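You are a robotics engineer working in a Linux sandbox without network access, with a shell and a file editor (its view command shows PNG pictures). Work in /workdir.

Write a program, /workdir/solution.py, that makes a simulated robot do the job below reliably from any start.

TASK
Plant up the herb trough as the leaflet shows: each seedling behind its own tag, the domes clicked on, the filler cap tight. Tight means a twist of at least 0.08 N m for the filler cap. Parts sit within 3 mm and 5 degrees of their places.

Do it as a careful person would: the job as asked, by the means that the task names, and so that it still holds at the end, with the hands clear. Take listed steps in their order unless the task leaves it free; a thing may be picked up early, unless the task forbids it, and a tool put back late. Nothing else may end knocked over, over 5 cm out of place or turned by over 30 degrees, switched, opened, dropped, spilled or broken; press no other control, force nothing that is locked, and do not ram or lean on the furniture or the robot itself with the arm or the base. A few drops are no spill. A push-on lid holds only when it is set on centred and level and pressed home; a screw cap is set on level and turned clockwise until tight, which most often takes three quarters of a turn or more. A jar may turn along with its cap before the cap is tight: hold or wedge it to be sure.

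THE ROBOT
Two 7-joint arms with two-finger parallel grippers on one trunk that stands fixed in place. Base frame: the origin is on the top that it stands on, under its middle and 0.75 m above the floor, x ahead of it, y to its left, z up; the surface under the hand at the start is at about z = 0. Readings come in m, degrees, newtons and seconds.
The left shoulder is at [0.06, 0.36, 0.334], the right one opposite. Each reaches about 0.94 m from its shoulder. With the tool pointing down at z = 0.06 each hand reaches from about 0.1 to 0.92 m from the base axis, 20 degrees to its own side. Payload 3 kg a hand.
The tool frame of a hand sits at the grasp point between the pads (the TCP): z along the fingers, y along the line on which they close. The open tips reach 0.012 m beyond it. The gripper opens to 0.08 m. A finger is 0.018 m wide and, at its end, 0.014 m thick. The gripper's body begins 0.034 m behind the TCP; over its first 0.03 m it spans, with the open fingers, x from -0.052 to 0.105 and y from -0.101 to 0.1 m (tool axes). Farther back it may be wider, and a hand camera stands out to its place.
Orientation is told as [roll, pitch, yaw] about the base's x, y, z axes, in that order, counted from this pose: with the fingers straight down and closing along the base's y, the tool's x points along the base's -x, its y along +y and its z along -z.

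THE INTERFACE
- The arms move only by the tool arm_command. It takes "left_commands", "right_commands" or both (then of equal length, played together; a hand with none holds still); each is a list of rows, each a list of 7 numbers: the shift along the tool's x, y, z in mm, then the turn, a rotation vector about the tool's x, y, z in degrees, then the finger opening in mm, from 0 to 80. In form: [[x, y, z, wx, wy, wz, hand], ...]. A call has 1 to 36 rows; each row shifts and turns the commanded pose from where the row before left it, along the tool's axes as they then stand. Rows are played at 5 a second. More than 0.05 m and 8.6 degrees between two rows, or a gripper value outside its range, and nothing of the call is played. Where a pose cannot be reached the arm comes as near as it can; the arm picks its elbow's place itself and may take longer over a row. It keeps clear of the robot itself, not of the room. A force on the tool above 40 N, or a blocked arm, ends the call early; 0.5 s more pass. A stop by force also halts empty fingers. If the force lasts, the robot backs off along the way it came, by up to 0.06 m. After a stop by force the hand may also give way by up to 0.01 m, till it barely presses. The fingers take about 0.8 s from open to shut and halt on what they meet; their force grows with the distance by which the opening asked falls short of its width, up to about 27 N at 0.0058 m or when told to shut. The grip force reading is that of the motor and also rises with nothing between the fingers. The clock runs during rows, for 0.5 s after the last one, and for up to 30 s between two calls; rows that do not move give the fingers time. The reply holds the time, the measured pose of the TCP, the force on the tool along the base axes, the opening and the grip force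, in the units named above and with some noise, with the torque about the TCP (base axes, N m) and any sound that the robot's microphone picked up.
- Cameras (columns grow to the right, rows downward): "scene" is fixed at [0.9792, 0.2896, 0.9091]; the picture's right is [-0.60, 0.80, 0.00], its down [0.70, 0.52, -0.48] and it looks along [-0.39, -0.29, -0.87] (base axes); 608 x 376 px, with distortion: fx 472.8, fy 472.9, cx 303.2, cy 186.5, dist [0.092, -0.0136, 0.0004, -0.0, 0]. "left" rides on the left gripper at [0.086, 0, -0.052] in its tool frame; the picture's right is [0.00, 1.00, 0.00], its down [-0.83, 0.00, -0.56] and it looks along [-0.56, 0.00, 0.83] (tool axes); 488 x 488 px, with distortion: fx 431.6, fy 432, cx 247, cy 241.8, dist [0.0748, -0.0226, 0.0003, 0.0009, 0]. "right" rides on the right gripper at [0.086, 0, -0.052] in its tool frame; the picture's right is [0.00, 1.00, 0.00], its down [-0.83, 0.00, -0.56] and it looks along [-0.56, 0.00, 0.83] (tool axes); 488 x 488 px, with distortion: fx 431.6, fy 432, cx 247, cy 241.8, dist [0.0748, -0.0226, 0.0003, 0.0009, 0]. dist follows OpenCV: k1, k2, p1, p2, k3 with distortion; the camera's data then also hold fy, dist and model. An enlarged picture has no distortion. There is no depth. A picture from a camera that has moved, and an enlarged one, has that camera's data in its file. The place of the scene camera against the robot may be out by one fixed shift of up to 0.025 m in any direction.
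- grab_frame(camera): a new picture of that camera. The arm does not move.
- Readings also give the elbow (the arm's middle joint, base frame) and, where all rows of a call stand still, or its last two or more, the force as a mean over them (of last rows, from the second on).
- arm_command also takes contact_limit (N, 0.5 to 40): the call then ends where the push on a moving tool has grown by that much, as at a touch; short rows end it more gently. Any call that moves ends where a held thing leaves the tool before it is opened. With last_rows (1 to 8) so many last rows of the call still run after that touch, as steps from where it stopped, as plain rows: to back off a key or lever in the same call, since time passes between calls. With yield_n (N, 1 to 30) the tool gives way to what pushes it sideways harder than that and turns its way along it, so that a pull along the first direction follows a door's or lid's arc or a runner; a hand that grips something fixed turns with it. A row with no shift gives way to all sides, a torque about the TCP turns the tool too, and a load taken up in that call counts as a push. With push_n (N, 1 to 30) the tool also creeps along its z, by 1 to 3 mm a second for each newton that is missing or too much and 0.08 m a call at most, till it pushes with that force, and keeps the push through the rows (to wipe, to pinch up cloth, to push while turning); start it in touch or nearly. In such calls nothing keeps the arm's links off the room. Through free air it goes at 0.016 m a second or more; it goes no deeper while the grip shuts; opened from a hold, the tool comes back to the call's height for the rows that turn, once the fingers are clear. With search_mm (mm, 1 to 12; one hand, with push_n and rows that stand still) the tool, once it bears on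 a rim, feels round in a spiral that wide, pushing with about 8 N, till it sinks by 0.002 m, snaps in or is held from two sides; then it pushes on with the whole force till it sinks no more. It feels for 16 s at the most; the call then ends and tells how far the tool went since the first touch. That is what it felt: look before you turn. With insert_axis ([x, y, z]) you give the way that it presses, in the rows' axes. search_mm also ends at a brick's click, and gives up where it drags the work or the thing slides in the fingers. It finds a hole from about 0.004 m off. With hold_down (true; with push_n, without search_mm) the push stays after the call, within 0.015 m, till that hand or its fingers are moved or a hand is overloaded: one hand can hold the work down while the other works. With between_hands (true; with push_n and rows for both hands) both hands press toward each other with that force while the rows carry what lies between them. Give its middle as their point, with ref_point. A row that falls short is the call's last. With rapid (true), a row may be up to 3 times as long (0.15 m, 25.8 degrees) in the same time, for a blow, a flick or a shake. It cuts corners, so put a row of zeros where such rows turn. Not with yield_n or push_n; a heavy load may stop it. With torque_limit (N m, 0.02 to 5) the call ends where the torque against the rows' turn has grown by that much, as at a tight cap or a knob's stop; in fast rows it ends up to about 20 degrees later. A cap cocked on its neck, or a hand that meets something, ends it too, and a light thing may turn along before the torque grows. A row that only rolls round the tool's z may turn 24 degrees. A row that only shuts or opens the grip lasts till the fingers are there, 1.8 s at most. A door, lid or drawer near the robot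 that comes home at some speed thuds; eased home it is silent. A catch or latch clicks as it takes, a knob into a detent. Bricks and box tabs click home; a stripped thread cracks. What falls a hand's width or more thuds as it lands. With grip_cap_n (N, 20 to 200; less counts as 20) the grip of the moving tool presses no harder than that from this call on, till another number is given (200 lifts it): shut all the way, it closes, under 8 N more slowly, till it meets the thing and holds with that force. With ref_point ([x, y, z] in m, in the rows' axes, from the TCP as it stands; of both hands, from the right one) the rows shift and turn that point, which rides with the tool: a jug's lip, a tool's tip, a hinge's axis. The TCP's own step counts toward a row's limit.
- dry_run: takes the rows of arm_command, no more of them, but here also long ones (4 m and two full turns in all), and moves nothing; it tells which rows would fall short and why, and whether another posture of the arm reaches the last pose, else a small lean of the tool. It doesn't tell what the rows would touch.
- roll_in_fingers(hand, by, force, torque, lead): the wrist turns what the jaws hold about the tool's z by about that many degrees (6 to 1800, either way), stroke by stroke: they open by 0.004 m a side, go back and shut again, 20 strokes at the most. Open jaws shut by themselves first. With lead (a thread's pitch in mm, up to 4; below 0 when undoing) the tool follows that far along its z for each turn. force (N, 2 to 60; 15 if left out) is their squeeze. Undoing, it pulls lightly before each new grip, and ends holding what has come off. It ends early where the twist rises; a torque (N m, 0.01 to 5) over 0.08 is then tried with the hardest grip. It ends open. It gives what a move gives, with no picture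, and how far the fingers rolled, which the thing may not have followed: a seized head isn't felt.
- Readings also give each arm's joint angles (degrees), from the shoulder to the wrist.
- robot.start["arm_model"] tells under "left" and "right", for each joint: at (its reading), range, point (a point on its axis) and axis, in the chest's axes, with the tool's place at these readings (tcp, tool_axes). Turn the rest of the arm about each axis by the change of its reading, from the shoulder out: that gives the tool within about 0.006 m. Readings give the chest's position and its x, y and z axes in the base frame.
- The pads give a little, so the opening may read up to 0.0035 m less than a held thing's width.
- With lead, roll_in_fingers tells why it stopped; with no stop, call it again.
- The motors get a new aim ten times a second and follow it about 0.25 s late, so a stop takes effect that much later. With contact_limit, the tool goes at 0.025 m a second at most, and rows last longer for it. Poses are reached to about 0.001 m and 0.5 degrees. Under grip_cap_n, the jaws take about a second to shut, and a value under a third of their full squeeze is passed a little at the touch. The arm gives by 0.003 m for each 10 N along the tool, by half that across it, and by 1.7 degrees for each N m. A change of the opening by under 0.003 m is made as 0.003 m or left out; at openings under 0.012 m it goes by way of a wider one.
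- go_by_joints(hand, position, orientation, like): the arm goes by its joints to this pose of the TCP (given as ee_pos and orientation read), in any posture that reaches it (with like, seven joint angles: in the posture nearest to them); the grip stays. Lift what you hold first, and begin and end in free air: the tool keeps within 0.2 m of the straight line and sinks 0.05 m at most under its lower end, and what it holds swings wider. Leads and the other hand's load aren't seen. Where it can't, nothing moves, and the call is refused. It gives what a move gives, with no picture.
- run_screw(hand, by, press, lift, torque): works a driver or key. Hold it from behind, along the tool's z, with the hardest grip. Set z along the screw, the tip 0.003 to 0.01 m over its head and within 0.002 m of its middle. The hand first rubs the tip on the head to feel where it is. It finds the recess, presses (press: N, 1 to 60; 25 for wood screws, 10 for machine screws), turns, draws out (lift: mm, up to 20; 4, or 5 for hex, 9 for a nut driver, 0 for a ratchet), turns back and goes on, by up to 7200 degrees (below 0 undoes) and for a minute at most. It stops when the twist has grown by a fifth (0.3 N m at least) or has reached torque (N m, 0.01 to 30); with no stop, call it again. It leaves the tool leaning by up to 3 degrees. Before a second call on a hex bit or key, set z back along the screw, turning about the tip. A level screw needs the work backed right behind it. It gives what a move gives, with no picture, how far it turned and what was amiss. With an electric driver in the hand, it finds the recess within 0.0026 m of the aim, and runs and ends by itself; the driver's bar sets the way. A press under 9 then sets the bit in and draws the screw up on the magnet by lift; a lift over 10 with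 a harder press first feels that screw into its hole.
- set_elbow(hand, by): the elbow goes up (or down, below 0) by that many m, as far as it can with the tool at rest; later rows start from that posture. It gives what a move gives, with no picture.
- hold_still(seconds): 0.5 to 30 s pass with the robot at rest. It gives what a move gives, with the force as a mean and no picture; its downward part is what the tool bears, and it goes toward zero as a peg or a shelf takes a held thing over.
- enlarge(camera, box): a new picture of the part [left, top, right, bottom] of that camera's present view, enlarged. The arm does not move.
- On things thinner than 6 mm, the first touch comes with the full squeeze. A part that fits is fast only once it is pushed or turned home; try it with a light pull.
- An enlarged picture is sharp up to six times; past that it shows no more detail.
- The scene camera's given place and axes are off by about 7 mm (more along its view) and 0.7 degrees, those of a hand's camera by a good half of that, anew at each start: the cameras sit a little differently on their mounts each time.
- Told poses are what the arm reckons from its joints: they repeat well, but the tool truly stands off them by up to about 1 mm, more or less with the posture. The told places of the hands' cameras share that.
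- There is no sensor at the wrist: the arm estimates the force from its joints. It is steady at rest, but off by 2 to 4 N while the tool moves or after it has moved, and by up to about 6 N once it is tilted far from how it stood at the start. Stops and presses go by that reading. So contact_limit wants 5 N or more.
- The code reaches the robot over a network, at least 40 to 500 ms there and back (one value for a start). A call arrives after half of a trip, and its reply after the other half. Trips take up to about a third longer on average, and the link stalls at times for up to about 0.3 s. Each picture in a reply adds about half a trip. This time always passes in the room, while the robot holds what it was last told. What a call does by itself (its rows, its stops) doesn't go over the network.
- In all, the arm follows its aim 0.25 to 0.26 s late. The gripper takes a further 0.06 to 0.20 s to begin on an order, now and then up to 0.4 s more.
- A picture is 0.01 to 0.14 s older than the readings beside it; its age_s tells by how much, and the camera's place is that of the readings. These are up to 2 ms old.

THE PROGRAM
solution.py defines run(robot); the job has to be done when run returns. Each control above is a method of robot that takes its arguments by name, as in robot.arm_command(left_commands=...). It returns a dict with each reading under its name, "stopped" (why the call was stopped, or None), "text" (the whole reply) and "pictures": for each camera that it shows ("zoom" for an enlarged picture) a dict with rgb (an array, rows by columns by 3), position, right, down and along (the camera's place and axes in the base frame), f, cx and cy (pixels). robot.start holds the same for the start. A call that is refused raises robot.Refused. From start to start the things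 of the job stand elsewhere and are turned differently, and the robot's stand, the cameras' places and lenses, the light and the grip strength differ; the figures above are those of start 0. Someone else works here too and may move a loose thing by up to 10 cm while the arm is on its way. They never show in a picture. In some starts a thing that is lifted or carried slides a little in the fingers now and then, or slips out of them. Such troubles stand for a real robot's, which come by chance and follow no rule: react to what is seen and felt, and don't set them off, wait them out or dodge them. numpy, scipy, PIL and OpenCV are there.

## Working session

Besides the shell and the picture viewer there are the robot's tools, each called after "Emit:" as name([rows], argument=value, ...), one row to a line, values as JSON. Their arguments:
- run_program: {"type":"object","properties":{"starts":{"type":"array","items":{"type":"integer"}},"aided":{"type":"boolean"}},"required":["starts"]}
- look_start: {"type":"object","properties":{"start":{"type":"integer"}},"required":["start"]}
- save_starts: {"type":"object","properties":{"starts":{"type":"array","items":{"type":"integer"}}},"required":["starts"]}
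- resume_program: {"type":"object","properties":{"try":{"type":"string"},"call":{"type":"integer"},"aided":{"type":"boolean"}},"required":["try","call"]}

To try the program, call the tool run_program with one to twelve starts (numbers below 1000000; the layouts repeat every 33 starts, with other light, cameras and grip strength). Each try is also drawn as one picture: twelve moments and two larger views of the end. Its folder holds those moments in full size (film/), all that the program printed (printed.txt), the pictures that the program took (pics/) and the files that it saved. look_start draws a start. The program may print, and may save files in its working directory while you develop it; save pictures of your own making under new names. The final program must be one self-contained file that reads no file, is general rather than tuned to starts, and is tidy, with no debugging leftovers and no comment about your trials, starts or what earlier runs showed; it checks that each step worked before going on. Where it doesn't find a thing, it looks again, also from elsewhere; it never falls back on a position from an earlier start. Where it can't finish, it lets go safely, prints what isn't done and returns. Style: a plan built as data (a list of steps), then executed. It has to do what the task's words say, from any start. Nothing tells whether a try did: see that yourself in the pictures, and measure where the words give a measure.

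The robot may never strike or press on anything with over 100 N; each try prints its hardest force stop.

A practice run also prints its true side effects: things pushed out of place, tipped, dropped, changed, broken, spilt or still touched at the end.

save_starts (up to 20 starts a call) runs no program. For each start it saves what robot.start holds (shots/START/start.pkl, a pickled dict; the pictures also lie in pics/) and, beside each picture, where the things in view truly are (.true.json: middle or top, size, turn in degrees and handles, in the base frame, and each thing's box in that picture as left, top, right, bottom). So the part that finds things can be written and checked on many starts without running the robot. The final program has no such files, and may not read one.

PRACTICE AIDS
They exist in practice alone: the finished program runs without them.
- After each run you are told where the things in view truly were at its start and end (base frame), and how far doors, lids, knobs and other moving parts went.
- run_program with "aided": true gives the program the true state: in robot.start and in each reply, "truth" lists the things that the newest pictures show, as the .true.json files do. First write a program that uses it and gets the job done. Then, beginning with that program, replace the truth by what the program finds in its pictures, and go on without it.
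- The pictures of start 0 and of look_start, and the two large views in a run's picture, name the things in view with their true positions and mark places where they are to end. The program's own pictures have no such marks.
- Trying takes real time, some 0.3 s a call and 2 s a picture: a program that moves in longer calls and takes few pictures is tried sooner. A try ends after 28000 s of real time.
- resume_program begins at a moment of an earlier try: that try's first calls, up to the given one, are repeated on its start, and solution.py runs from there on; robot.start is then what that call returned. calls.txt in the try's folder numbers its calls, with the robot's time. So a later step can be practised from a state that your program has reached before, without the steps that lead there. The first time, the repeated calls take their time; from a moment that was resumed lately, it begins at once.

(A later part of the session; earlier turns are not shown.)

```bash
cd /workdir && cat src/a_head.py src/b_shapes.py src/d_arm.py
```

```text
"""Plants up the herb trough: deck, filler cap, pots, seedlings, tags, domes.

Lengths are in mm, angles in degrees, poses are 4 x 4 matrices in the base frame.
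Things are found by colour and located by fitting their edges in the hand cameras' pictures.
"""
import itertools
from contextlib import suppress
from dataclasses import dataclass, field
from functools import cached_property

import cv2
import numpy as np
from scipy.ndimage import gaussian_filter1d
from scipy.spatial import ConvexHull, KDTree
from scipy.spatial.distance import cdist
from scipy.spatial.transform import Rotation


class Trouble(Exception):
    """A step did not go as it should."""


class Stuck(Trouble):
    """A part did not go into its seat, and is still held."""


class Strayed(Stuck):
    """The trough is not where it was."""


class OutOfReach(Trouble):
    """No hand can take a thing in the way that was asked."""


# ---------------------------------------------------------------- geometry

inv = np.linalg.inv
norm = np.linalg.norm
DOWN = np.diag([-1.0, 1.0, -1.0, 1.0])


def shift(x=0.0, y=0.0, z=0.0):
    pose = np.eye(4)
    pose[:3, 3] = x, y, z
    return pose


def turn(x=0.0, y=0.0, z=0.0):
    pose = np.eye(4)
    pose[:3, :3] = cv2.Rodrigues(np.radians([float(x), float(y), float(z)]))[0]
    return pose


def turn_of(pose):
    return Rotation.from_matrix(pose[:3, :3]).as_rotvec(degrees=True)


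def carry(pose, points):
    return np.asarray(points, float) @ pose[:3, :3].T + pose[:3, 3]


def nudged(pose, step):
    """The pose shifted by step[:3] and turned about its own origin by step[3:]."""
    result = turn(*step[3:]) @ pose
    result[:3, 3] = pose[:3, 3] + step[:3]
    return result


def at_height(pose, z):
    return shift(z=z - pose[2, 3]) @ pose


def wrapped(angle):
    return (angle + 180.0) % 360.0 - 180.0


def heading(vector):
    return float(np.degrees(np.arctan2(vector[1], vector[0])))


def tilt_of(pose):
    return float(np.degrees(np.arccos(np.clip(pose[2, 2], -1, 1))))


def swing_between(a, b):
    """The angle between the z axes of two poses."""
    return tilt_of(inv(a) @ b)


def lean_and_yaw(pose):
    """Splits an orientation into a yaw and the lean (a rotation vector) that follows it."""
    axis = np.array([-pose[1, 2], pose[0, 2] + 1e-12, 0.0])
    lean = axis / norm(axis) * tilt_of(pose)
    return lean, heading((turn(*-lean) @ pose)[:, 0])


def yaw_of(pose):
    return lean_and_yaw(pose)[1]


def upright(pose):
    return shift(*pose[:3, 3]) @ turn(z=yaw_of(pose))


def apart(a, b):
    """Distance between two poses as seen from above."""
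    return float(norm(a[:2, 3] - b[:2, 3]))


def ring(radius, z, x=0.0, y=0.0, count=36):
    angles = np.linspace(0, 2 * np.pi, count, endpoint=False)
    return np.c_[x + radius * np.cos(angles), y + radius * np.sin(angles), np.full(count, z)]


def lathe(*profile, x=0.0, y=0.0):
    return np.vstack([ring(radius, z, x, y, 48) for radius, z in profile])


def box(xs, ys, zs):
    return np.array(list(itertools.product(xs, ys, zs)), float)


def frame(x, y, half_x, half_y, z):
    return np.array([[x - half_x, y - half_y, z], [x + half_x, y - half_y, z],
                     [x + half_x, y + half_y, z], [x - half_x, y + half_y, z]], float)


def both_ways(*angles):
    return tuple(sorted({way * angle for angle in angles for way in (1, -1)}))


def span(low, high, step):
    return np.linspace(low, high, int(np.ceil((high - low) / step)) + 1)


# ---------------------------------------------------------------- shapes

def tint(usual, other=None):
    """Weights of log red, green and blue whose sum drops by about 1 across a thing's outline.

    The other weights serve where the thing stands before a quite different background.
    """
    return np.array([usual, other or usual], float)


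WHITE = tint((0.6, 0.3, 0.6))
DARK = tint((-0.6, -0.4, -0.2))
PEAT = tint((-1.0, -0.3, 0.0), (3.0, -1.0, -1.7))
TEAL = tint((-1.2, 0.4, 0.8))
BLUE = tint((-1.0, -0.3, 1.3))
GLASS = tint((-6.0, 1.5, 0.7))
MINT = tint((-2.5, 4.0, -1.5), (-1.0, 2.0, 0.0))
GREEN = tint((-1.5, 2.0, -0.5))
YELLOW = tint((0.0, 2.0, -1.6))
PURPLE = tint((0.0, -2.0, 1.7))


class Solid:
    """A convex piece of a thing; with a tint, its silhouette is looked for in pictures."""

    def __init__(self, points, tint=None):
        hull = ConvexHull(points)
        self.points, self.tint = points[hull.vertices], tint
        self.faces = np.unique(hull.equations.round(4), axis=0)
        self.triangles = points[hull.simplices]

    def entry(self, eye, points, margin):
        """Where each sight line enters, in mm beyond its point; infinite where it misses."""
        lines = points - eye
        rate = lines @ self.faces[:, :3].T + 1e-9
        share = (margin - self.faces[:, :3] @ eye - self.faces[:, 3]) / rate
        enter = np.where(rate < 0, share, 0).max(axis=1)
        leave = np.where(rate > 0, share, np.inf).min(axis=1)
        return np.where(enter < leave, (enter - 1) * norm(lines, axis=1), np.inf)

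    def skin(self, spacing):
        """Points spread over the surface."""
        found = []
        for a, b, c in self.triangles:
            shares = span(0, 1, spacing / max(norm(b - a), norm(c - a)))
            u, v = (grid.ravel() for grid in np.meshgrid(shares, shares))
            found.append((a + np.outer(u, b - a) + np.outer(v, c - a))[u + v < 1.001])
        found = np.vstack(found)
        return found[np.unique((found / spacing).round(), axis=0, return_index=True)[1]]


@dataclass
class Loop:
    """A closed edge, with the tint inside it."""
    points: np.ndarray
    tint: np.ndarray
    wall: float = 0.0  # depth of the wall that drops from it: outside it, or (below 0) inside
    owner: Solid = None


@dataclass(eq=False)
class Shape:
    """The form and look of one kind of thing, about its own origin with z up."""
    solids: list  # the first one bears its paint
    marks: list = field(default_factory=list)  # edges other than silhouettes
    fallen: np.ndarray = field(default_factory=lambda: turn(x=90))  # how it lies on its side

    def __post_init__(self):
        self.corners = np.vstack([solid.points for solid in self.solids])
        self.middle = (self.corners.min(axis=0) + self.corners.max(axis=0)) / 2
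        self.radius = norm(self.corners - self.middle, axis=1).max()

    def lowest(self, pose):
        return carry(pose, self.corners)[:, 2].min()

    def laid(self, pose, ground):
        """The pose moved up or down until the shape touches that level."""
        return shift(z=ground - self.lowest(pose)) @ pose

    @cached_property
    def skin(self):
        return np.vstack([solid.skin(max(3.0, self.radius / 25)) for solid in self.solids])


HOLES = {"basil": -90.0, "chive": -20.0, "red kale": 50.0}
HOLE_Y, SOCKET_Y, NECK_X = 8.0, -38.0, 108.0
DECK_LEVEL = 60.0

TROUGH = Shape([Solid(np.vstack([box((-136, 136), (-52, 52), (0, 62)),
                                 box((-138, 138), (-52, 52), (2, 60)),
                                 box((-136, 136), (-54, 54), (2, 60))]), TEAL)])
LEAFLET = Shape([Solid(np.vstack([frame(0, 0, 210, 96, 0), frame(0, 0, 210, 2, 265)]), WHITE)])
DECK = Shape(
    [Solid(box((-132, 132), (-48, 48), (-4, 0))), Solid(box((12.5, 17.5), (-12, 28), (0, 18))),
     Solid(lathe((11, 0), (11, 10.2), x=NECK_X, y=HOLE_Y)),
     *(Solid(box((x - 7.5, x + 7.5), (-43, -33), (0, 8))) for x in HOLES.values())],
    [Loop(frame(0, 0, 132, 48, 0), WHITE, 4), Loop(ring(7.85, 10.2, NECK_X, HOLE_Y), -WHITE, -4),
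     *(Loop(ring(21.6, 0, x, HOLE_Y), -WHITE, -4) for x in HOLES.values()),
     *(Loop(frame(x, SOCKET_Y, 4.5, 2, 8), -WHITE, -4) for x in HOLES.values())])
CAP = Shape([Solid(lathe((14.6, 0), (14.6, 16)), BLUE)])
POT = Shape([Solid(lathe((28.3, 38.5), (28.3, 42.2)), DARK),
             Solid(lathe((24.6, 42.2), (23.6, 53)), DARK),
             Solid(lathe((16.4, 0), (20.1, 38.5)), DARK)],
            [Loop(ring(19.5, 53), 3 * DARK, -2)], turn(x=73))
SEEDLING = Shape([Solid(lathe((6, 37), (13, 50), (12, 63))),
                  Solid(lathe((13.5, 0), (16.5, 6), (16.5, 37)), PEAT)])
DOME = Shape([Solid(lathe((6.75, 69.4), (6.75, 82.6)), MINT),
              Solid(lathe((25.8, 8), (27.6, 49), (25, 59), (18.2, 65.5), (6.9, 69.4)), GLASS),
              Solid(lathe((27.6, 0), (28.1, 1), (28.1, 8)), GLASS)])
PINCHED = Shape([Solid(solid.points * (1, 0.93, 1), solid.tint) for solid in SEEDLING.solids])
KNOB = Shape([Solid(lathe((6.9, 69.4), (6.9, 82.6)), MINT)])  # what shows clearly of a held dome
RACK = Shape([Solid(box((-10, 10), (-8, 8), (-1, 18)))])


def tag_shape(colour, *more):
    faces = (-1.4, 1.4)
    plate = np.vstack([box((-20, 20), faces, (19.3, 37)), box((-19, 19), faces, (18.3, 38))])
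    return Shape([Solid(plate, colour), Solid(box((-4, 4), faces, (0, 18.3)), colour), *more])


# A paint is a range of log(red / green), log(blue / green) and lightness against the picture's.
PAINTS = {
    "white": ((-0.14, -0.2, 0.12), (0.13, 0.12, 3)), "paper": ((-0.14, -0.19, -0.4), (0.1, 0.1, 3)),
    "teal": ((-2, -0.2, -3), (-0.12, 0.25, 3)), "blue": ((-2, 0.12, -3), (-0.08, 2, 3)),
    "black": ((-0.12, -0.2, -3), (0.1, 0.1, -0.3)), "mint": ((-0.4, -0.36, 0.15), (0.0, 0.03, 3)),
    "green": ((-2, -3, -3), (-0.3, -0.45, 3)), "olive": ((-0.33, -3, -3), (-0.03, -0.5, 3)),
    "purple": ((0.15, 0.12, -3), (2, 2, 3)), "yellow": ((-0.08, -3, -0.6), (0.36, -0.7, 3)),
    "lime": ((-2, -3, -3), (-0.12, -0.35, 3)), "wood": ((0.03, -1.2, -0.5), (0.7, -0.1, 0.6)),
    "peat": ((0.04, -0.3, -3), (0.35, 0.04, -0.35)),
    "glass": ((-0.08, -0.3, -0.25), (0.08, -0.07, 0.25)),
}


@dataclass(eq=False)
class Kind:
    """What a sort of thing looks like."""
    name: str
    shape: Shape
    paint: str
    level: float  # height on the thing at which its paint shows
    patch: float = 0.0  # radius of that patch of paint; none for the large oblong things
    standing: Shape = None  # its shape where it stands in a rack

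    @property
    def small(self):
        return self.patch > 0

    def mark(self, pose):
        """Where its paint shows."""
        return carry(pose, [0, 0, self.level])


KINDS = {kind.name: kind for kind in [
    Kind("trough", TROUGH, "teal", 62), Kind("deck", DECK, "white", 0),
    Kind("leaflet", LEAFLET, "paper", 0), Kind("filler cap", CAP, "blue", 12, 15),
    Kind("pot", POT, "black", 42, 28), Kind("dome", DOME, "mint", 77, 7),
    *(Kind(f"{herb} seedling", SEEDLING, paint, 52, 12)
      for herb, paint in zip(HOLES, ("green", "olive", "purple"))),
    *(Kind(f"{herb} tag", tag_shape(colour), paint, 32, 12, tag_shape(colour, *RACK.solids))
      for herb, paint, colour in zip(HOLES, ("lime", "yellow", "purple"), (GREEN, YELLOW, PURPLE))),
]}
# A fallen seedling or dome may show its body alone.
BODIES = {SEEDLING: Kind("plug", SEEDLING, "peat", 18, 18),
          DOME: Kind("bell", DOME, "glass", 33, 28)}


@dataclass(eq=False)
class Thing:
    kind: Kind
    shape: Shape
    pose: np.ndarray = None  # None while it is not known where the thing is
    state: str = "loose"  # or "held", "seated" or "fixed"


# ---------------------------------------------------------------- arms

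WRIST_MIDDLE = {"left": -45.0, "right": 45.0}
WRIST_SWING = 150.0
UPPER_ARM, FOREARM = 326.6, 392.8
STRETCH = (235.0, 712.0)  # least and greatest distance from the shoulder to the wrist
TALL = 170.0  # things above this height may get in the way of the forearm
GIVE = 0.45  # mm that the arm gives for each newton along the tool
BODY = ([(-23, -104, -110), (23, 104, -32)], [(-54, -20, -110), (-23, 20, -43)],
        [(23, -23, -110), (113, 23, -46)], [(84, -23, -46), (107, 23, -38)],
        [(-65, -65, -290), (65, 65, -110)])  # boxes round the gripper, the camera and the wrist
BODY_CORNERS = np.vstack([box(*np.transpose(each)) for each in BODY])


def finger_points(width, side, margin):
    y = np.array([-margin, 14 + margin, 25 + margin]) + width / 2
    return np.vstack([box((-9 - margin, 9 + margin), side * y[:2], (12 + margin,)),
                      box((-11 - margin, 11 + margin), side * y[::2], (-22, -34))])


def hand_boxes(width):
    """Low and high corners of boxes round the fingers and the hand's body (tool frame)."""
    y = width / 2
    fingers = [np.sort([(-9, side * y, top), (9, side * (y + thick), bottom)], axis=0)
               for side in (-1, 1) for thick, top, bottom in ((14, 12, -6), (19, -6, -14),
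                                                              (25, -14, -34))]
    return [*fingers, *BODY]


def clearance(pose, boxes, obstacles):
    """Least distance from these boxes of a hand at that pose to the obstacles, up to 30 mm."""
    points = carry(inv(pose), obstacles)
    points = points[np.all((points > np.min(boxes, axis=(0, 1)) - 30)
                           & (points < np.max(boxes, axis=(0, 1)) + 30), axis=1)]
    gaps = [np.maximum(low - points, points - high) for low, high in np.array(boxes)]
    return min((norm(gap.clip(0, None), axis=1) + gap.max(axis=1).clip(None, 0)).min(initial=30.0)
               for gap in gaps)


class Arm:
    """One arm with its gripper and camera."""

    def __init__(self, robot, side):
        self.robot, self.side = robot, side
        self.load, self.grasp = None, None  # the held thing, and its pose in the tool frame
        self.hold, self.origin = None, None  # how it is held, and where it may be put back
        self.read(robot.start)
        self.opening = 80.0
        self.shoulder = 1000 * np.add(robot.start["chest position"],
                                      robot.start["arm_model"][side]["point"][0])
        self.rest = shift(400, 1.55 * self.shoulder[1], 360) @ DOWN
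        self.mount = inv(self.pose) @ camera_pose(robot.start["pictures"][side])
        self.trim = None  # how the camera truly sits against its told place

    def arrive(self, pose):
        self.pose = pose
        if self.load:
            self.load.pose = pose @ self.grasp

    def read(self, reply):
        roll, pitch, yaw = reply[self.side + "_orientation"]
        self.arrive(shift(*(1000 * np.array(reply[self.side + "_ee_pos"])))
                    @ turn(z=yaw) @ turn(y=pitch) @ turn(x=roll) @ DOWN)
        self.joints = np.array(reply[self.side + "_joint angles"])
        self.force = np.array(reply[self.side + "_contact_force"])
        self.width = 1000 * reply[self.side + "_grip_width"]
        self.stopped = reply["stopped"] or ""
        self.text = reply["text"]

    def fingers(self, margin):
        return [Solid(carry(self.pose, finger_points(self.width, side, margin)))
                for side in (-1, 1)]

    def look(self, *other_fingers):
        picture = self.robot.grab_frame(camera=self.side)["pictures"][self.side]
        self.arrive(camera_pose(picture) @ inv(self.mount))
        margin, trim = (7.0, np.eye(4)) if self.trim is None else (0.7, self.trim)
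        return View(picture, trim, [*self.fingers(margin), *other_fingers])

    def above(self, pose):
        return self.pose[2, 3] - pose[2, 3]

    def azimuth(self, pose):
        return heading(pose[:3, 3] - self.shoulder)

    def facing(self, place, yaw, pitch, distance):
        """The tool pose from which the camera looks at that place."""
        tool = turn(z=yaw) @ turn(y=pitch) @ DOWN
        return shift(*(place[:3, 3] - carry(tool @ self.mount, [0, 0, distance]))) @ tool

    def wrist(self, pose):
        """Where the wrist's middle joint is."""
        axis, homeward = pose[:3, 2], (self.shoulder - pose[:3, 3]) * (1, 1, 0)
        aside = homeward - (homeward @ axis) * axis
        return carry(pose, [0, 0, -207]) + 88 * aside / norm(aside)

    def elbow_room(self, pose, obstacles):
        """Least distance from the arm's middle line, elbow up, to tall things, up to 190 mm."""
        wrist = self.wrist(pose)
        way = wrist - self.shoulder
        along = way * (UPPER_ARM ** 2 - FOREARM ** 2 + way @ way) / (2 * way @ way)
        up = np.cross(np.cross(way, (0, 0, 1)), way)
        rise = np.sqrt(max(UPPER_ARM ** 2 - along @ along, 0))
        elbow = self.shoulder + along + rise * up / norm(up)
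        line = np.vstack([np.linspace(self.shoulder, elbow, 8)[3:], np.linspace(elbow, wrist, 10)])
        return cdist(line, obstacles[obstacles[:, 2] > TALL]).min(initial=190.0)

    def wrist_turn(self, pose):
        """Roughly how far the last joint stands from the middle of its range."""
        return wrapped(yaw_of(pose @ DOWN) - self.azimuth(pose) - WRIST_MIDDLE[self.side])

    def strain(self, pose):
        """0 for a pose that is easy to reach, 1 or more at the arm's limits."""
        to_shoulder = self.shoulder - carry(pose, [0, 0, -207])
        along = to_shoulder @ pose[:3, 2]
        stretch = np.hypot(along, norm(to_shoulder - along * pose[:3, 2]) - 88)
        return max(abs(2 * (stretch - STRETCH[0]) / np.ptp(STRETCH) - 1) ** 4,
                   (self.wrist_turn(pose) / WRIST_SWING) ** 2)

    def between(self, start, goal, step, ease=False):
        """Poses on the way to the goal, turning the way round that the wrist allows."""
        leans = [lean_and_yaw(pose @ DOWN)[0] for pose in (start, goal)]
        yaws = [self.wrist_turn(pose) + self.azimuth(pose) + WRIST_MIDDLE[self.side]
                for pose in (start, goal)]
        way = goal[:3, 3] - start[:3, 3]
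        angle = abs(yaws[1] - yaws[0]) + norm(leans[1] - leans[0])
        rows = max(norm(way) / step, angle / min(8.0, step), 1e-3)
        shares = np.linspace(0, 1, int(np.ceil(rows * (np.pi / 2 if ease else 1))) + 1)[1:]
        if ease:
            shares = (1 - np.cos(np.pi * shares)) / 2
        return [shift(*(start[:3, 3] + s * way)) @ turn(*(leans[0] + s * (leans[1] - leans[0])))
                @ turn(z=yaws[0] + s * (yaws[1] - yaws[0])) @ DOWN for s in shares]

    def route(self, goals, step, ease=False):
        """Poses through the goals, ending on the arm's raster of whole mm and half degrees."""
        way, angles = (goals[-1] - self.pose)[:3, 3], turn_of(goals[-1] @ inv(self.pose))
        whole = np.r_[way.round(), (2 * angles).round() / 2]
        poses = [self.pose]
        for goal in [*goals[:-1], nudged(self.pose, whole)]:
            poses += self.between(poses[-1], goal, step, ease)
        return poses[1:]

    def commands(self, start, poses):
        steps = [inv(a) @ b for a, b in zip([start, *poses], poses)]
        rows = [np.r_[step[:3, 3], turn_of(step), self.opening].tolist() for step in steps]
        return {self.side + "_commands": rows}

    def can_reach(self, *goals):
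        poses = [self.pose]
        for goal in goals:
            poses += self.between(poses[-1], goal, 40.0)[::-3][::-1]
        return "fall short" not in self.robot.dry_run(**self.commands(self.pose, poses[1:]))["text"]

    def play(self, poses, **options):
        """Goes through these poses, until something stops the arm."""
        poses = [self.pose, *poses]
        for first in range(0, len(poses) - 1, 36):
            commands = self.commands(poses[first], poses[first + 1:first + 37])
            self.read(self.robot.arm_command(**commands, **options))
            if self.stopped:
                break

    def move(self, *goals):
        """Moves through free air."""
        for _ in range(2):
            route = self.route(goals, 30.0 if self.load else 45.0, ease=True)
            self.play(route + route[-1:])
            goals, off = goals[-1:], inv(self.pose) @ goals[-1]
            if self.stopped or norm(off[:3, 3]) > 20 or norm(turn_of(off)) > 6:
                raise Trouble(self.stopped or f"the {self.side} hand fell short of its goal")
            if norm(off[:3, 3]) < 5 and norm(turn_of(off)) < 2:
                break

    def untwist(self, obstacles):
        """Brings a wandering elbow back up, if there is room for the tool to dip meanwhile."""
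        base, shoulder, twist, *rest = map(float, self.joints)
        dips = [shift(z=-drop) @ self.pose for drop in span(0, twist ** 2 / 90, 25)]
        if abs(twist) > 25 and all(
                dip[2, 3] > 80 and clearance(dip, hand_boxes(80), obstacles) > 20 for dip in dips):
            angles = Rotation.from_matrix((self.pose @ DOWN)[:3, :3]).as_euler("xyz", degrees=True)
            with suppress(self.robot.Refused):
                self.read(self.robot.go_by_joints(
                    hand=self.side, position=(self.pose[:3, 3] / 1000).tolist(),
                    orientation=angles.tolist(), like=[base + twist, shoulder, 0.0, *rest]))

    def lower(self, goal, step, limit):
        """Moves slowly, and tells whether a push of so many newtons ended the move."""
        self.play(self.route([goal], step), contact_limit=limit)
        return bool(self.stopped)

    def jiggle(self, reach, swing, force):
        """Presses lightly while circling and twisting a little, so that a part finds its way in."""
        shares = np.linspace(0, 1, 36)
        sizes = np.minimum(1.3 * shares, 5 * (1 - shares))
        self.play([self.pose @ shift(size * reach * np.cos(angle), size * reach * np.sin(angle))
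                   @ turn(z=size * swing * np.sin(0.6 * angle))
                   for size, angle in zip(sizes, 7 * np.pi * shares)], push_n=force)

    def roll(self, **options):
        """Turns what is held in the fingers, and gives the angle."""
        reply = self.robot.roll_in_fingers(hand=self.side, **options)
        self.read(reply)
        self.opening = min(self.width, 80.0)
        return reply.get("fingers rolled", 0.0)

    def grip(self, opening):
        self.opening = float(opening)
        self.play([self.pose] * 3)
        if self.stopped:
            self.play([self.pose] * 3)

    def pinch(self, width):
        """Closes lightly on a soft thing of that width.

        The jaws squeeze hard if asked for much less than the width, and make small changes only
        by chance, so they are asked for a little less again and again until they bear on it.
        """
        for less in np.linspace(0.85, 2.8, 13):
            for self.opening in (width + 3.0, float(width - less)):
                self.play([self.pose])
            if width - 4.5 < self.width < width - 1.95:
                self.grip(self.width + 0.6)
                if width - 4.5 < self.width < width - 1.85:
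                    break
```

```bash
cd /workdir && sed -n 1,400p src/e_job.py
```

```text
# ---------------------------------------------------------------- the job

@dataclass(frozen=True)
class Hold:
    """A way of taking a part between the fingers."""
    at: tuple  # the point on the part down to which the fingertips reach
    openings: tuple  # of the fingers, as they come and as they let go
    widths: tuple  # least and greatest opening that is read while the part is held
    leans: tuple = (0,)  # the tool's tilts on the part, about the line on which the fingers close
    spins: tuple = ()  # the tool's yaws on the part; none for a round part, which takes any
    bite: float = 7.0  # how far leaning fingers reach past the part's axis
    twist: float = 0.0  # the tool's turn about its own axis after that

    def tool(self, spin, lean):
        """The tool's pose on the part."""
        rise = self.bite * np.cos(np.radians(lean)) + 9 * abs(np.sin(np.radians(lean)))
        return (shift(*self.at) @ shift(z=rise) @ turn(z=spin) @ turn(y=lean)
                @ shift(z=12 - self.bite) @ turn(z=self.twist) @ DOWN)


@dataclass(frozen=True)
class Handling:
    """How a sort of part is taken and set in."""
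    fasten: object  # the Job method that takes it the last stretch into its seat
    depth: float  # how far it sinks past what stands around its seat
    play: float  # how far off its foot may be as it enters
    fitting: Hold  # for setting it in
    shifting: tuple = ()  # holds for moving it to a better place
    passing: Hold = None  # for picking it up fallen and passing it to the other hand


@dataclass(frozen=True)
class Step:
    """One part to be fitted."""
    part: str
    seat: tuple  # where it belongs: on the deck, or for the deck on the trough
    handling: Handling


@dataclass
class Grip:
    """A chosen way of taking a thing."""
    arm: Arm
    thing: Thing
    hold: Hold
    grasp: np.ndarray  # the thing's pose in the tool frame


LOOKOUTS = (  # rounds of the survey: the camera's distance and slant, and the places to look at
    (500, 0, ((500, -140), (390, -330), (520, -450), (470, 110), (510, 290))),
    (500, 0, ((270, -420), (640, -300), (380, -130), (620, -80))),
    (400, -20, ((590, 120), (590, 300), (420, 200), (560, 440))),
    (400, -20, ((520, -620), (550, -400), (550, -200), (550, -10))),
    (500, 0, ((300, 100), (300, 350), (660, 200), (660, -500))),
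)
ROUND_VIEWS = ((0, 55, 260), (75, 0, 230), (-75, 0, 230), (0, 20, 340))  # yaw, pitch, distance
SLANTS = (0, -10, 10, -20, 20, -30, 30, -40, -55)
ALL_ROUND = tuple(range(0, 360, 15))
BIASES = (0.0, 0.0, 1.3, -1.3)
ATTEMPTS = 7


class Job:
    def __init__(self, robot):
        self.robot, self.scene = robot, Scene()
        self.troubles = (Trouble, robot.Refused, ValueError, cv2.error)
        self.arms = [Arm(robot, side) for side in ("left", "right")]
        self.shunned = []  # tool poses at which a grip has failed in this step

    # ---- getting about

    def travel(self, arm, goal):
        """Goes up, across at the lowest height that clears all things, and down to the goal."""
        boxes = hand_boxes(arm.opening if not arm.load else arm.width)
        if arm.load:
            corners = carry(arm.grasp, arm.load.shape.corners)
            boxes.append([corners.min(axis=0), corners.max(axis=0)])
        obstacles = self.scene.obstacles(arm.load)
        if not arm.load:
            arm.untwist(obstacles)
        lowest = min(arm.pose[2, 3], goal[2, 3])
        for height in np.arange(lowest, max(lowest, 420) + 1, 15):
            start, end = (at_height(pose, max(height, pose[2, 3])) for pose in (arm.pose, goal))
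            if all(clearance(pose, boxes, obstacles) > 16 and arm.elbow_room(pose, obstacles) > 100
                   for pose in [start] + arm.between(start, end, 20.0)):
                break
        arm.move(start, end, goal)

    def call_on(self, arm):
        """Takes any other arm out of this one's way."""
        for other in self.arms:
            if other is not arm and apart(other.pose, other.rest) > 30:
                self.travel(other, other.rest)
        return arm

    def nearest_arm(self, pose):
        """The nearest arm; one with an empty hand and a calibrated camera is preferred."""
        return min(self.arms, key=lambda arm: (
            bool(arm.load), norm(pose[:3, 3] - arm.shoulder) + 200 * (arm.trim is None)))

    # ---- looking

    def view_from(self, arm, poses):
        """Takes a picture from the first of these poses that is clear and well within reach."""
        obstacles = self.scene.obstacles()
        pose = min(poses, key=lambda pose: (
            clearance(pose, hand_boxes(80), obstacles) < 25 or arm.elbow_room(pose, obstacles) < 90,
            max(arm.strain(pose), 0.82)))
        arm.opening = 80.0
        self.travel(self.call_on(arm), pose)
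        return arm.look()

    def view_from_above(self, place, distance, slant=0):
        arm, ground = self.nearest_arm(place), at_height(place, 0)
        pitch = tilt_of(arm.mount) + slant
        return self.view_from(arm, [
            arm.facing(ground, arm.azimuth(ground), pitch + more, distance + extra)
            for extra in (0, 60, 120) for more in SLANTS if slant + more >= -40])

    def views_round(self, arm, place):
        """Pictures of a place from several sides."""
        for aside, pitch, distance in ROUND_VIEWS:
            yaws = [arm.azimuth(place) + share * (aside + WRIST_MIDDLE[arm.side] / 3)
                    for share in (1, 0.7, 0.4)]
            yield self.view_from(arm, [arm.facing(place, yaw, max(pitch + slant, -15), distance)
                                       for slant in SLANTS for yaw in yaws])

    def survey(self, wanted):
        """Looks over the table, from more and more places, until these things are found."""
        for distance, slant, places in LOOKOUTS:
            if any(thing.pose is None for thing in wanted):
                self.scene.take_in(*[self.view_from_above(shift(*place), distance, slant)
                                     for place in places])

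    def locate(self, thing):
        """Makes sure of a thing's place from straight above it; searches for it if it is gone."""
        self.scene.phantoms.clear()
        for _ in range(6):
            self.survey([thing])
            last = thing.pose
            if last is None:
                break
            for distance, slant in ((310 + thing.shape.radius / 2, 0), (420, -20), (500, 0)):
                view = self.view_from_above(last, distance, slant)
                if thing in self.scene.take_in(view):
                    break
            else:
                thing.pose, view = last, None
            if apart(thing.pose, last) < 30:
                if self.inspect(thing, view):
                    return
                self.scene.phantoms.append(middle_of(thing))
                thing.pose = None
        raise Trouble(f"the {thing.kind.name} is not to be seen")

    def inspect(self, thing, view):
        """Whether the thing is there, given the picture that showed it from above, if any did.

        One that rests askew is measured from several sides, since one view can't tell its tilt.
        """
        views = [view] if view else []
        if askew(thing):
            views = list(self.views_round(self.nearest_arm(thing.pose), shift(*middle_of(thing))))
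            sighting = fit_from_all_sides(views, thing.shape, thing.pose,
                                          self.scene.known(thing, self.scene.trough))
            painted = sum(bears_paint(each, sighting.pose, thing.kind) for each in views)
            if sighting.score < (0.65 if thing.shape is DOME else 0.45) or painted < 2:
                return False
            thing.pose = sighting.pose
        if views and thing.shape is CAP:
            thing.pose = ends_told_apart(views, thing.pose)
        return bool(views)

    def locate_trough(self):
        """Makes sure of the trough's place; the side with the emblem faces away from the robot."""
        trough, deck = self.scene.trough, self.scene.deck
        if deck.state == "seated":
            with suppress(Strayed):
                return self.sight_deck(self.view_from_above(deck.pose, 340))
        trough.state = "loose"
        self.locate(trough)
        trough.pose = shift(*trough.pose[:2, 3]) @ turn(z=yaw_of(trough.pose) % 180)
        trough.state = "fixed"
        if deck.state == "seated":
            self.scene.move_deck(trough.pose @ shift(z=DECK_LEVEL))
            self.sight_deck(self.view_from_above(deck.pose, 340), reach=16)

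    def calibrate(self, arm):
        """Finds how the camera sits on its mount, from views of the deck from several sides."""
        deck = self.scene.deck
        others = self.scene.known(deck, self.scene.trough)
        sightings = [fit_afresh(view, DECK, deck.pose, leeway(15, 1), others, reach=16)
                     for view in self.views_round(arm, deck.pose)]
        sightings = [sighting for sighting in sightings if sighting.score > 0.7]
        if len(sightings) < 3:
            raise Trouble("the deck is not where it was")
        arm.trim, pose = camera_trim(sightings)
        self.scene.move_deck(pose)

    def sight_deck(self, view, reach=7):
        """Refreshes the seated deck's place from a close view."""
        deck, prior = self.scene.deck, leeway((3, 3, 0.4), (0.15, 0.15, 1.5))
        others = self.scene.known(deck, self.scene.trough)
        sighting = max((fit(view, DECK, deck.pose, prior, others, within) for within in (0, reach)),
                       key=score_of)
        if sighting.score < 0.5:
            raise Strayed("the trough is not where it was")
        self.scene.move_deck(sighting.pose)

    def sight_load(self, arm, view):
        """Refreshes how the held thing sits in the fingers.

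        A small thing that hangs from them can only slide down; others may swing as well.
        """
        def fit_from(pose, slides, swing):
            pivot = arm.pose[:3, 3] - pose[:3, 3]
            return fit(view, shape, pose, leeway(slides, (0.5, swing, 0.5), arm.pose, pivot))

        thing = arm.load
        hanging = thing.kind.small and tilt_of(thing.pose) < 10
        shape = {SEEDLING: PINCHED, DOME: KNOB if hanging else DOME}.get(thing.shape, thing.shape)
        best = fit_from(thing.pose, (0.3, 0.7, 0.8), 0.4)
        if best.score < 0.85:
            swings = (0,) if hanging else both_ways(0, 4, 9, 15)
            slips = [shift(z=-drop) @ arm.pose @ turn(y=swing) @ arm.grasp
                     for drop in (-3, 0, 3, 6, 9) for swing in swings]
            slips.sort(key=lambda pose: Outline(view, shape, pose, ()).slide(1.5))
            slipped = max((fit_from(pose, (0.3, 0.5, 2), 0.4 + max(swings) / 10)
                           for pose in slips[-3:]), key=score_of)
            if slipped.score > best.score + 0.1 + swing_between(slipped.pose, best.pose) / 100:
                best = slipped
        leafless = hanging and best.score < 0.6 and own_paint(view, best.pose, thing.kind) < 0.04
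        if arm.width < 1 or (shape is PINCHED and (best.score < 0.35 or leafless)):
            on_deck = thing.kind.small and over_trough(thing.pose[:3, 3], self.scene.trough.pose)
            thing.pose = thing.shape.laid(thing.pose, DECK_LEVEL if on_deck else FLOOR)
            thing.state, arm.load = "loose", None
            raise Trouble(f"the {thing.kind.name} has slipped out of the fingers")
        if best.score > 0.35:
            thing.pose, arm.grasp = best.pose, inv(arm.pose) @ best.pose

    # ---- choosing a grip

    def merit(self, arm, tool, opening, around):
        """How well the arm can work at that pose among these obstacles; -inf if not at all."""
        body, tips = (carry(tool, points)[:, 2].min() for points in (
            BODY_CORNERS, box((-9, 9), both_ways(opening / 2 + 14), (12,))))
        tilt, wrist = tilt_of(tool @ DOWN), arm.wrist(tool)
        if tilt > 78 or body < 16 or tips < -4 or wrist[2] < 110:
            return -np.inf
        strain = max(arm.strain(tool), arm.strain(shift(z=50) @ tool))
        failures = sum(apart(pose, tool) < 8 and norm(turn_of(inv(pose) @ tool)) < 20
                       for pose in self.shunned)
        if strain > 1.3 or failures > 1:
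            return -np.inf
        room = min(clearance(pose, hand_boxes(opening), around)
                   for pose in (tool, tool @ shift(z=-25), tool @ shift(z=-55), shift(z=40) @ tool))
        elbow_room = arm.elbow_room(tool, around)
        if room < 0 or elbow_room < 76 or np.any(norm(around - wrist, axis=1) < 60):
            return -np.inf
        return (min(room, 4 + room / 5) + elbow_room / 15 - 3 * strain - 4 * failures - tilt / 15
                - max(50 - body, 0) / 10 - norm(tool[:3, 3] - arm.shoulder) / 150)

    def approaches(self, arm, thing, pose, tools, opening):
        """These tool poses on the thing, as (merit, pose in the base frame)."""
        around = self.scene.obstacles(thing)
        around = around[(norm(around - pose[:3, 3], axis=1) < 420) | (around[:, 2] > TALL)]
        support = around[:, 2] < thing.shape.lowest(pose) + 5
        around[support, 2] -= 7  # the fingertips may touch what it rests on
        return [(self.merit(arm, pose @ tool, opening, around), pose @ tool) for tool in tools]

    def choose(self, thing, hold, targets=()):
        """A grip on the thing, and the pose at one of the targets to which it can be taken."""
        options = []
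        for arm, lean in itertools.product(self.arms, hold.leans):
            tools = [hold.tool(spin, lean) for spin in hold.spins or level_spins(thing.pose)]
            picks = self.approaches(arm, thing, thing.pose, tools, hold.openings[0])
            if arm.trim is None or max(merit for merit, _ in picks) == -np.inf:
                continue
            pairs = [] if targets else list(zip(picks, picks))
            for target in targets:
                tools = [hold.tool(spin, lean) for spin in hold.spins or level_spins(target)]
                places = self.approaches(arm, thing, target, tools, hold.openings[1])
                pairs += zip(picks, places) if hold.spins else itertools.product(picks, places)
            options += [(a + b + min(a, b) - apart(pick, place) / 100, arm, lean, pick, place)
                        for (a, pick), (b, place) in pairs if a + b > -np.inf]
        reached = {}
        for _, arm, lean, pick, place in sorted(options, key=lambda option: -option[0]):
            for tool in (pick, place):
                if id(tool) not in reached:
                    reached[id(tool)] = self.call_on(arm).can_reach(shift(z=70) @ tool, tool)
                if not reached[id(tool)]:
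                    break
            else:
                if not hold.spins:
                    thing.pose = pick @ inv(hold.tool(0, lean))
                grasp = inv(pick) @ thing.pose
                return Grip(arm, thing, hold, grasp), place @ grasp
        raise OutOfReach(f"the {thing.kind.name} is out of reach")

    # ---- picking and setting down

    def close_on(self, grip, *other_fingers):
        """Comes at the thing along the fingers, looking twice on the way, and takes it."""
        arm, thing, hold = grip.arm, grip.thing, grip.hold
        self.shunned.append(thing.pose @ inv(grip.grasp))
        arm.opening = float(hold.openings[0])
        self.travel(arm, thing.pose @ inv(grip.grasp) @ shift(z=-55))
        for back in (24, 0):
            sighting = self.scene.follow(arm.look(*other_fingers), thing)
            if sighting.score > 0.5:
                thing.pose = settled(sighting, thing.pose, hold)
            elif sighting.outline.seen > 0.3 and not (askew(thing) and sighting.score > 0.35):
                raise Trouble(f"the {thing.kind.name} is not where it was")
            goal = thing.pose @ inv(grip.grasp)
            x, y, z = carry(inv(goal), arm.pose[:3, 3])
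            if np.hypot(x, y) > 2.5:
                arm.move(goal @ shift(z=z))
            if arm.lower(goal @ shift(z=-back), 4.0, 8):
                if carry(inv(goal), arm.pose[:3, 3])[2] < -5:
                    raise Trouble(f"the hand met something on its way to the {thing.kind.name}")
                arm.move(shift(z=1) @ arm.pose)
        if thing.shape is SEEDLING:
            arm.pinch(2 * SEEDLING.corners[:, 0].max())
        else:
            arm.grip(0)
            if arm.width > hold.widths[1]:
                arm.play([arm.pose @ shift(z=-3)] * 4)  # frees fingertips that bear on something
        if not hold.widths[0] < arm.width < hold.widths[1]:
            arm.grip(hold.openings[0])
            raise Trouble(f"the fingers did not close on the {thing.kind.name}")
        self.shunned.pop()
        self.scene.vacate(thing)
        arm.load, arm.hold, thing.state = thing, hold, "held"
        arm.origin = None if askew(thing) and tilt_of(thing.pose) < 45 else thing.pose
        arm.grasp = shift(*carry(inv(arm.pose), goal[:3, 3]) * (1, 0, 1)) @ grip.grasp

    def pick(self, grip):
        arm = grip.arm
        self.close_on(grip)
        arm.lower(shift(z=22) @ arm.pose, 4.0, 30)
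        arm.move(shift(z=23) @ arm.pose)
        self.sight_load(arm, arm.look())

    def let_go(self, arm, rise=60):
        """Opens the fingers and draws the hand straight up."""
        arm.grip(arm.hold.openings[1])
        arm.load.pose, arm.load.state, arm.load = arm.pose @ arm.grasp, "loose", None
        arm.move(shift(z=rise) @ arm.pose)

    def set_down(self, arm, target):
        """Puts the held thing on the ground at that pose."""
        self.travel(self.call_on(arm), shift(z=35) @ target @ inv(arm.grasp))
        for _ in range(2):
            self.sight_load(arm, arm.look())
            arm.move(shift(z=10) @ target @ inv(arm.grasp))
        arm.lower(shift(z=-FLOOR - 1) @ target @ inv(arm.grasp), 1.0, 6)
        self.let_go(arm, 80)

    def hand_over(self, giver, hold):
        """Offers the held thing to the other hand, which takes it in that hold."""
        thing, taker = giver.load, next(arm for arm in self.arms if arm is not giver)
        side, angle = np.sign(giver.shoulder[1]), 180 - tilt_of(giver.grasp)
        meeting = shift(520, np.clip(giver.pose[1, 3], -180, 180), 250)
        self.travel(giver, meeting @ turn(x=-side * angle / 2) @ turn(z=-side * 90) @ DOWN)
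        self.sight_load(giver, giver.look())
        tool = min((hold.tool(spin, 0) for spin in hold.spins or (90, -90)),
                   key=lambda tool: abs(yaw_of(thing.pose @ tool @ DOWN)))
        taker.opening = float(hold.openings[0])
        self.travel(taker, thing.pose @ tool @ shift(z=-130))
        if not hold.spins:
            thing.pose = thing.pose @ tool @ inv(hold.tool(0, 0))
            tool = hold.tool(0, 0)
        self.close_on(Grip(taker, thing, hold, inv(tool)), *giver.fingers(2.0))
        taker.origin, giver.load = None, None
        giver.grip(giver.hold.openings[0])
        giver.move(giver.pose @ shift(z=-90))
        self.sight_load(taker, taker.look())
        return self.call_on(taker)

    def best_turn(self, arm, targets):
        """One of the targets, turned about its axis as suits the hand that holds the thing."""
        spins = (0, 180) if arm.hold.spins else ALL_ROUND
        tools = [turn(z=spin) @ inv(arm.grasp) for spin in spins]
        places = [place for target in targets
                  for place in self.approaches(arm, arm.load, target, tools, arm.hold.openings[1])]
        for merit, place in sorted(places, key=lambda place: -place[0]):
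            if merit > -np.inf and arm.can_reach(shift(z=70) @ place, place):
                return place @ arm.grasp
        raise Trouble(f"the place for the {arm.load.kind.name} is out of reach")

    def put_back(self, arm):
        """Sets the held thing down where it was, if it rested well there, or on a free spot."""
        if arm.origin is None:
            arm.origin = self.best_turn(arm, self.scene.free_spots(arm.load))
        self.set_down(arm, arm.origin)

    def ease(self, thing, pose, hold):
        """How well the thing could be taken in that hold if it lay at that pose."""
```

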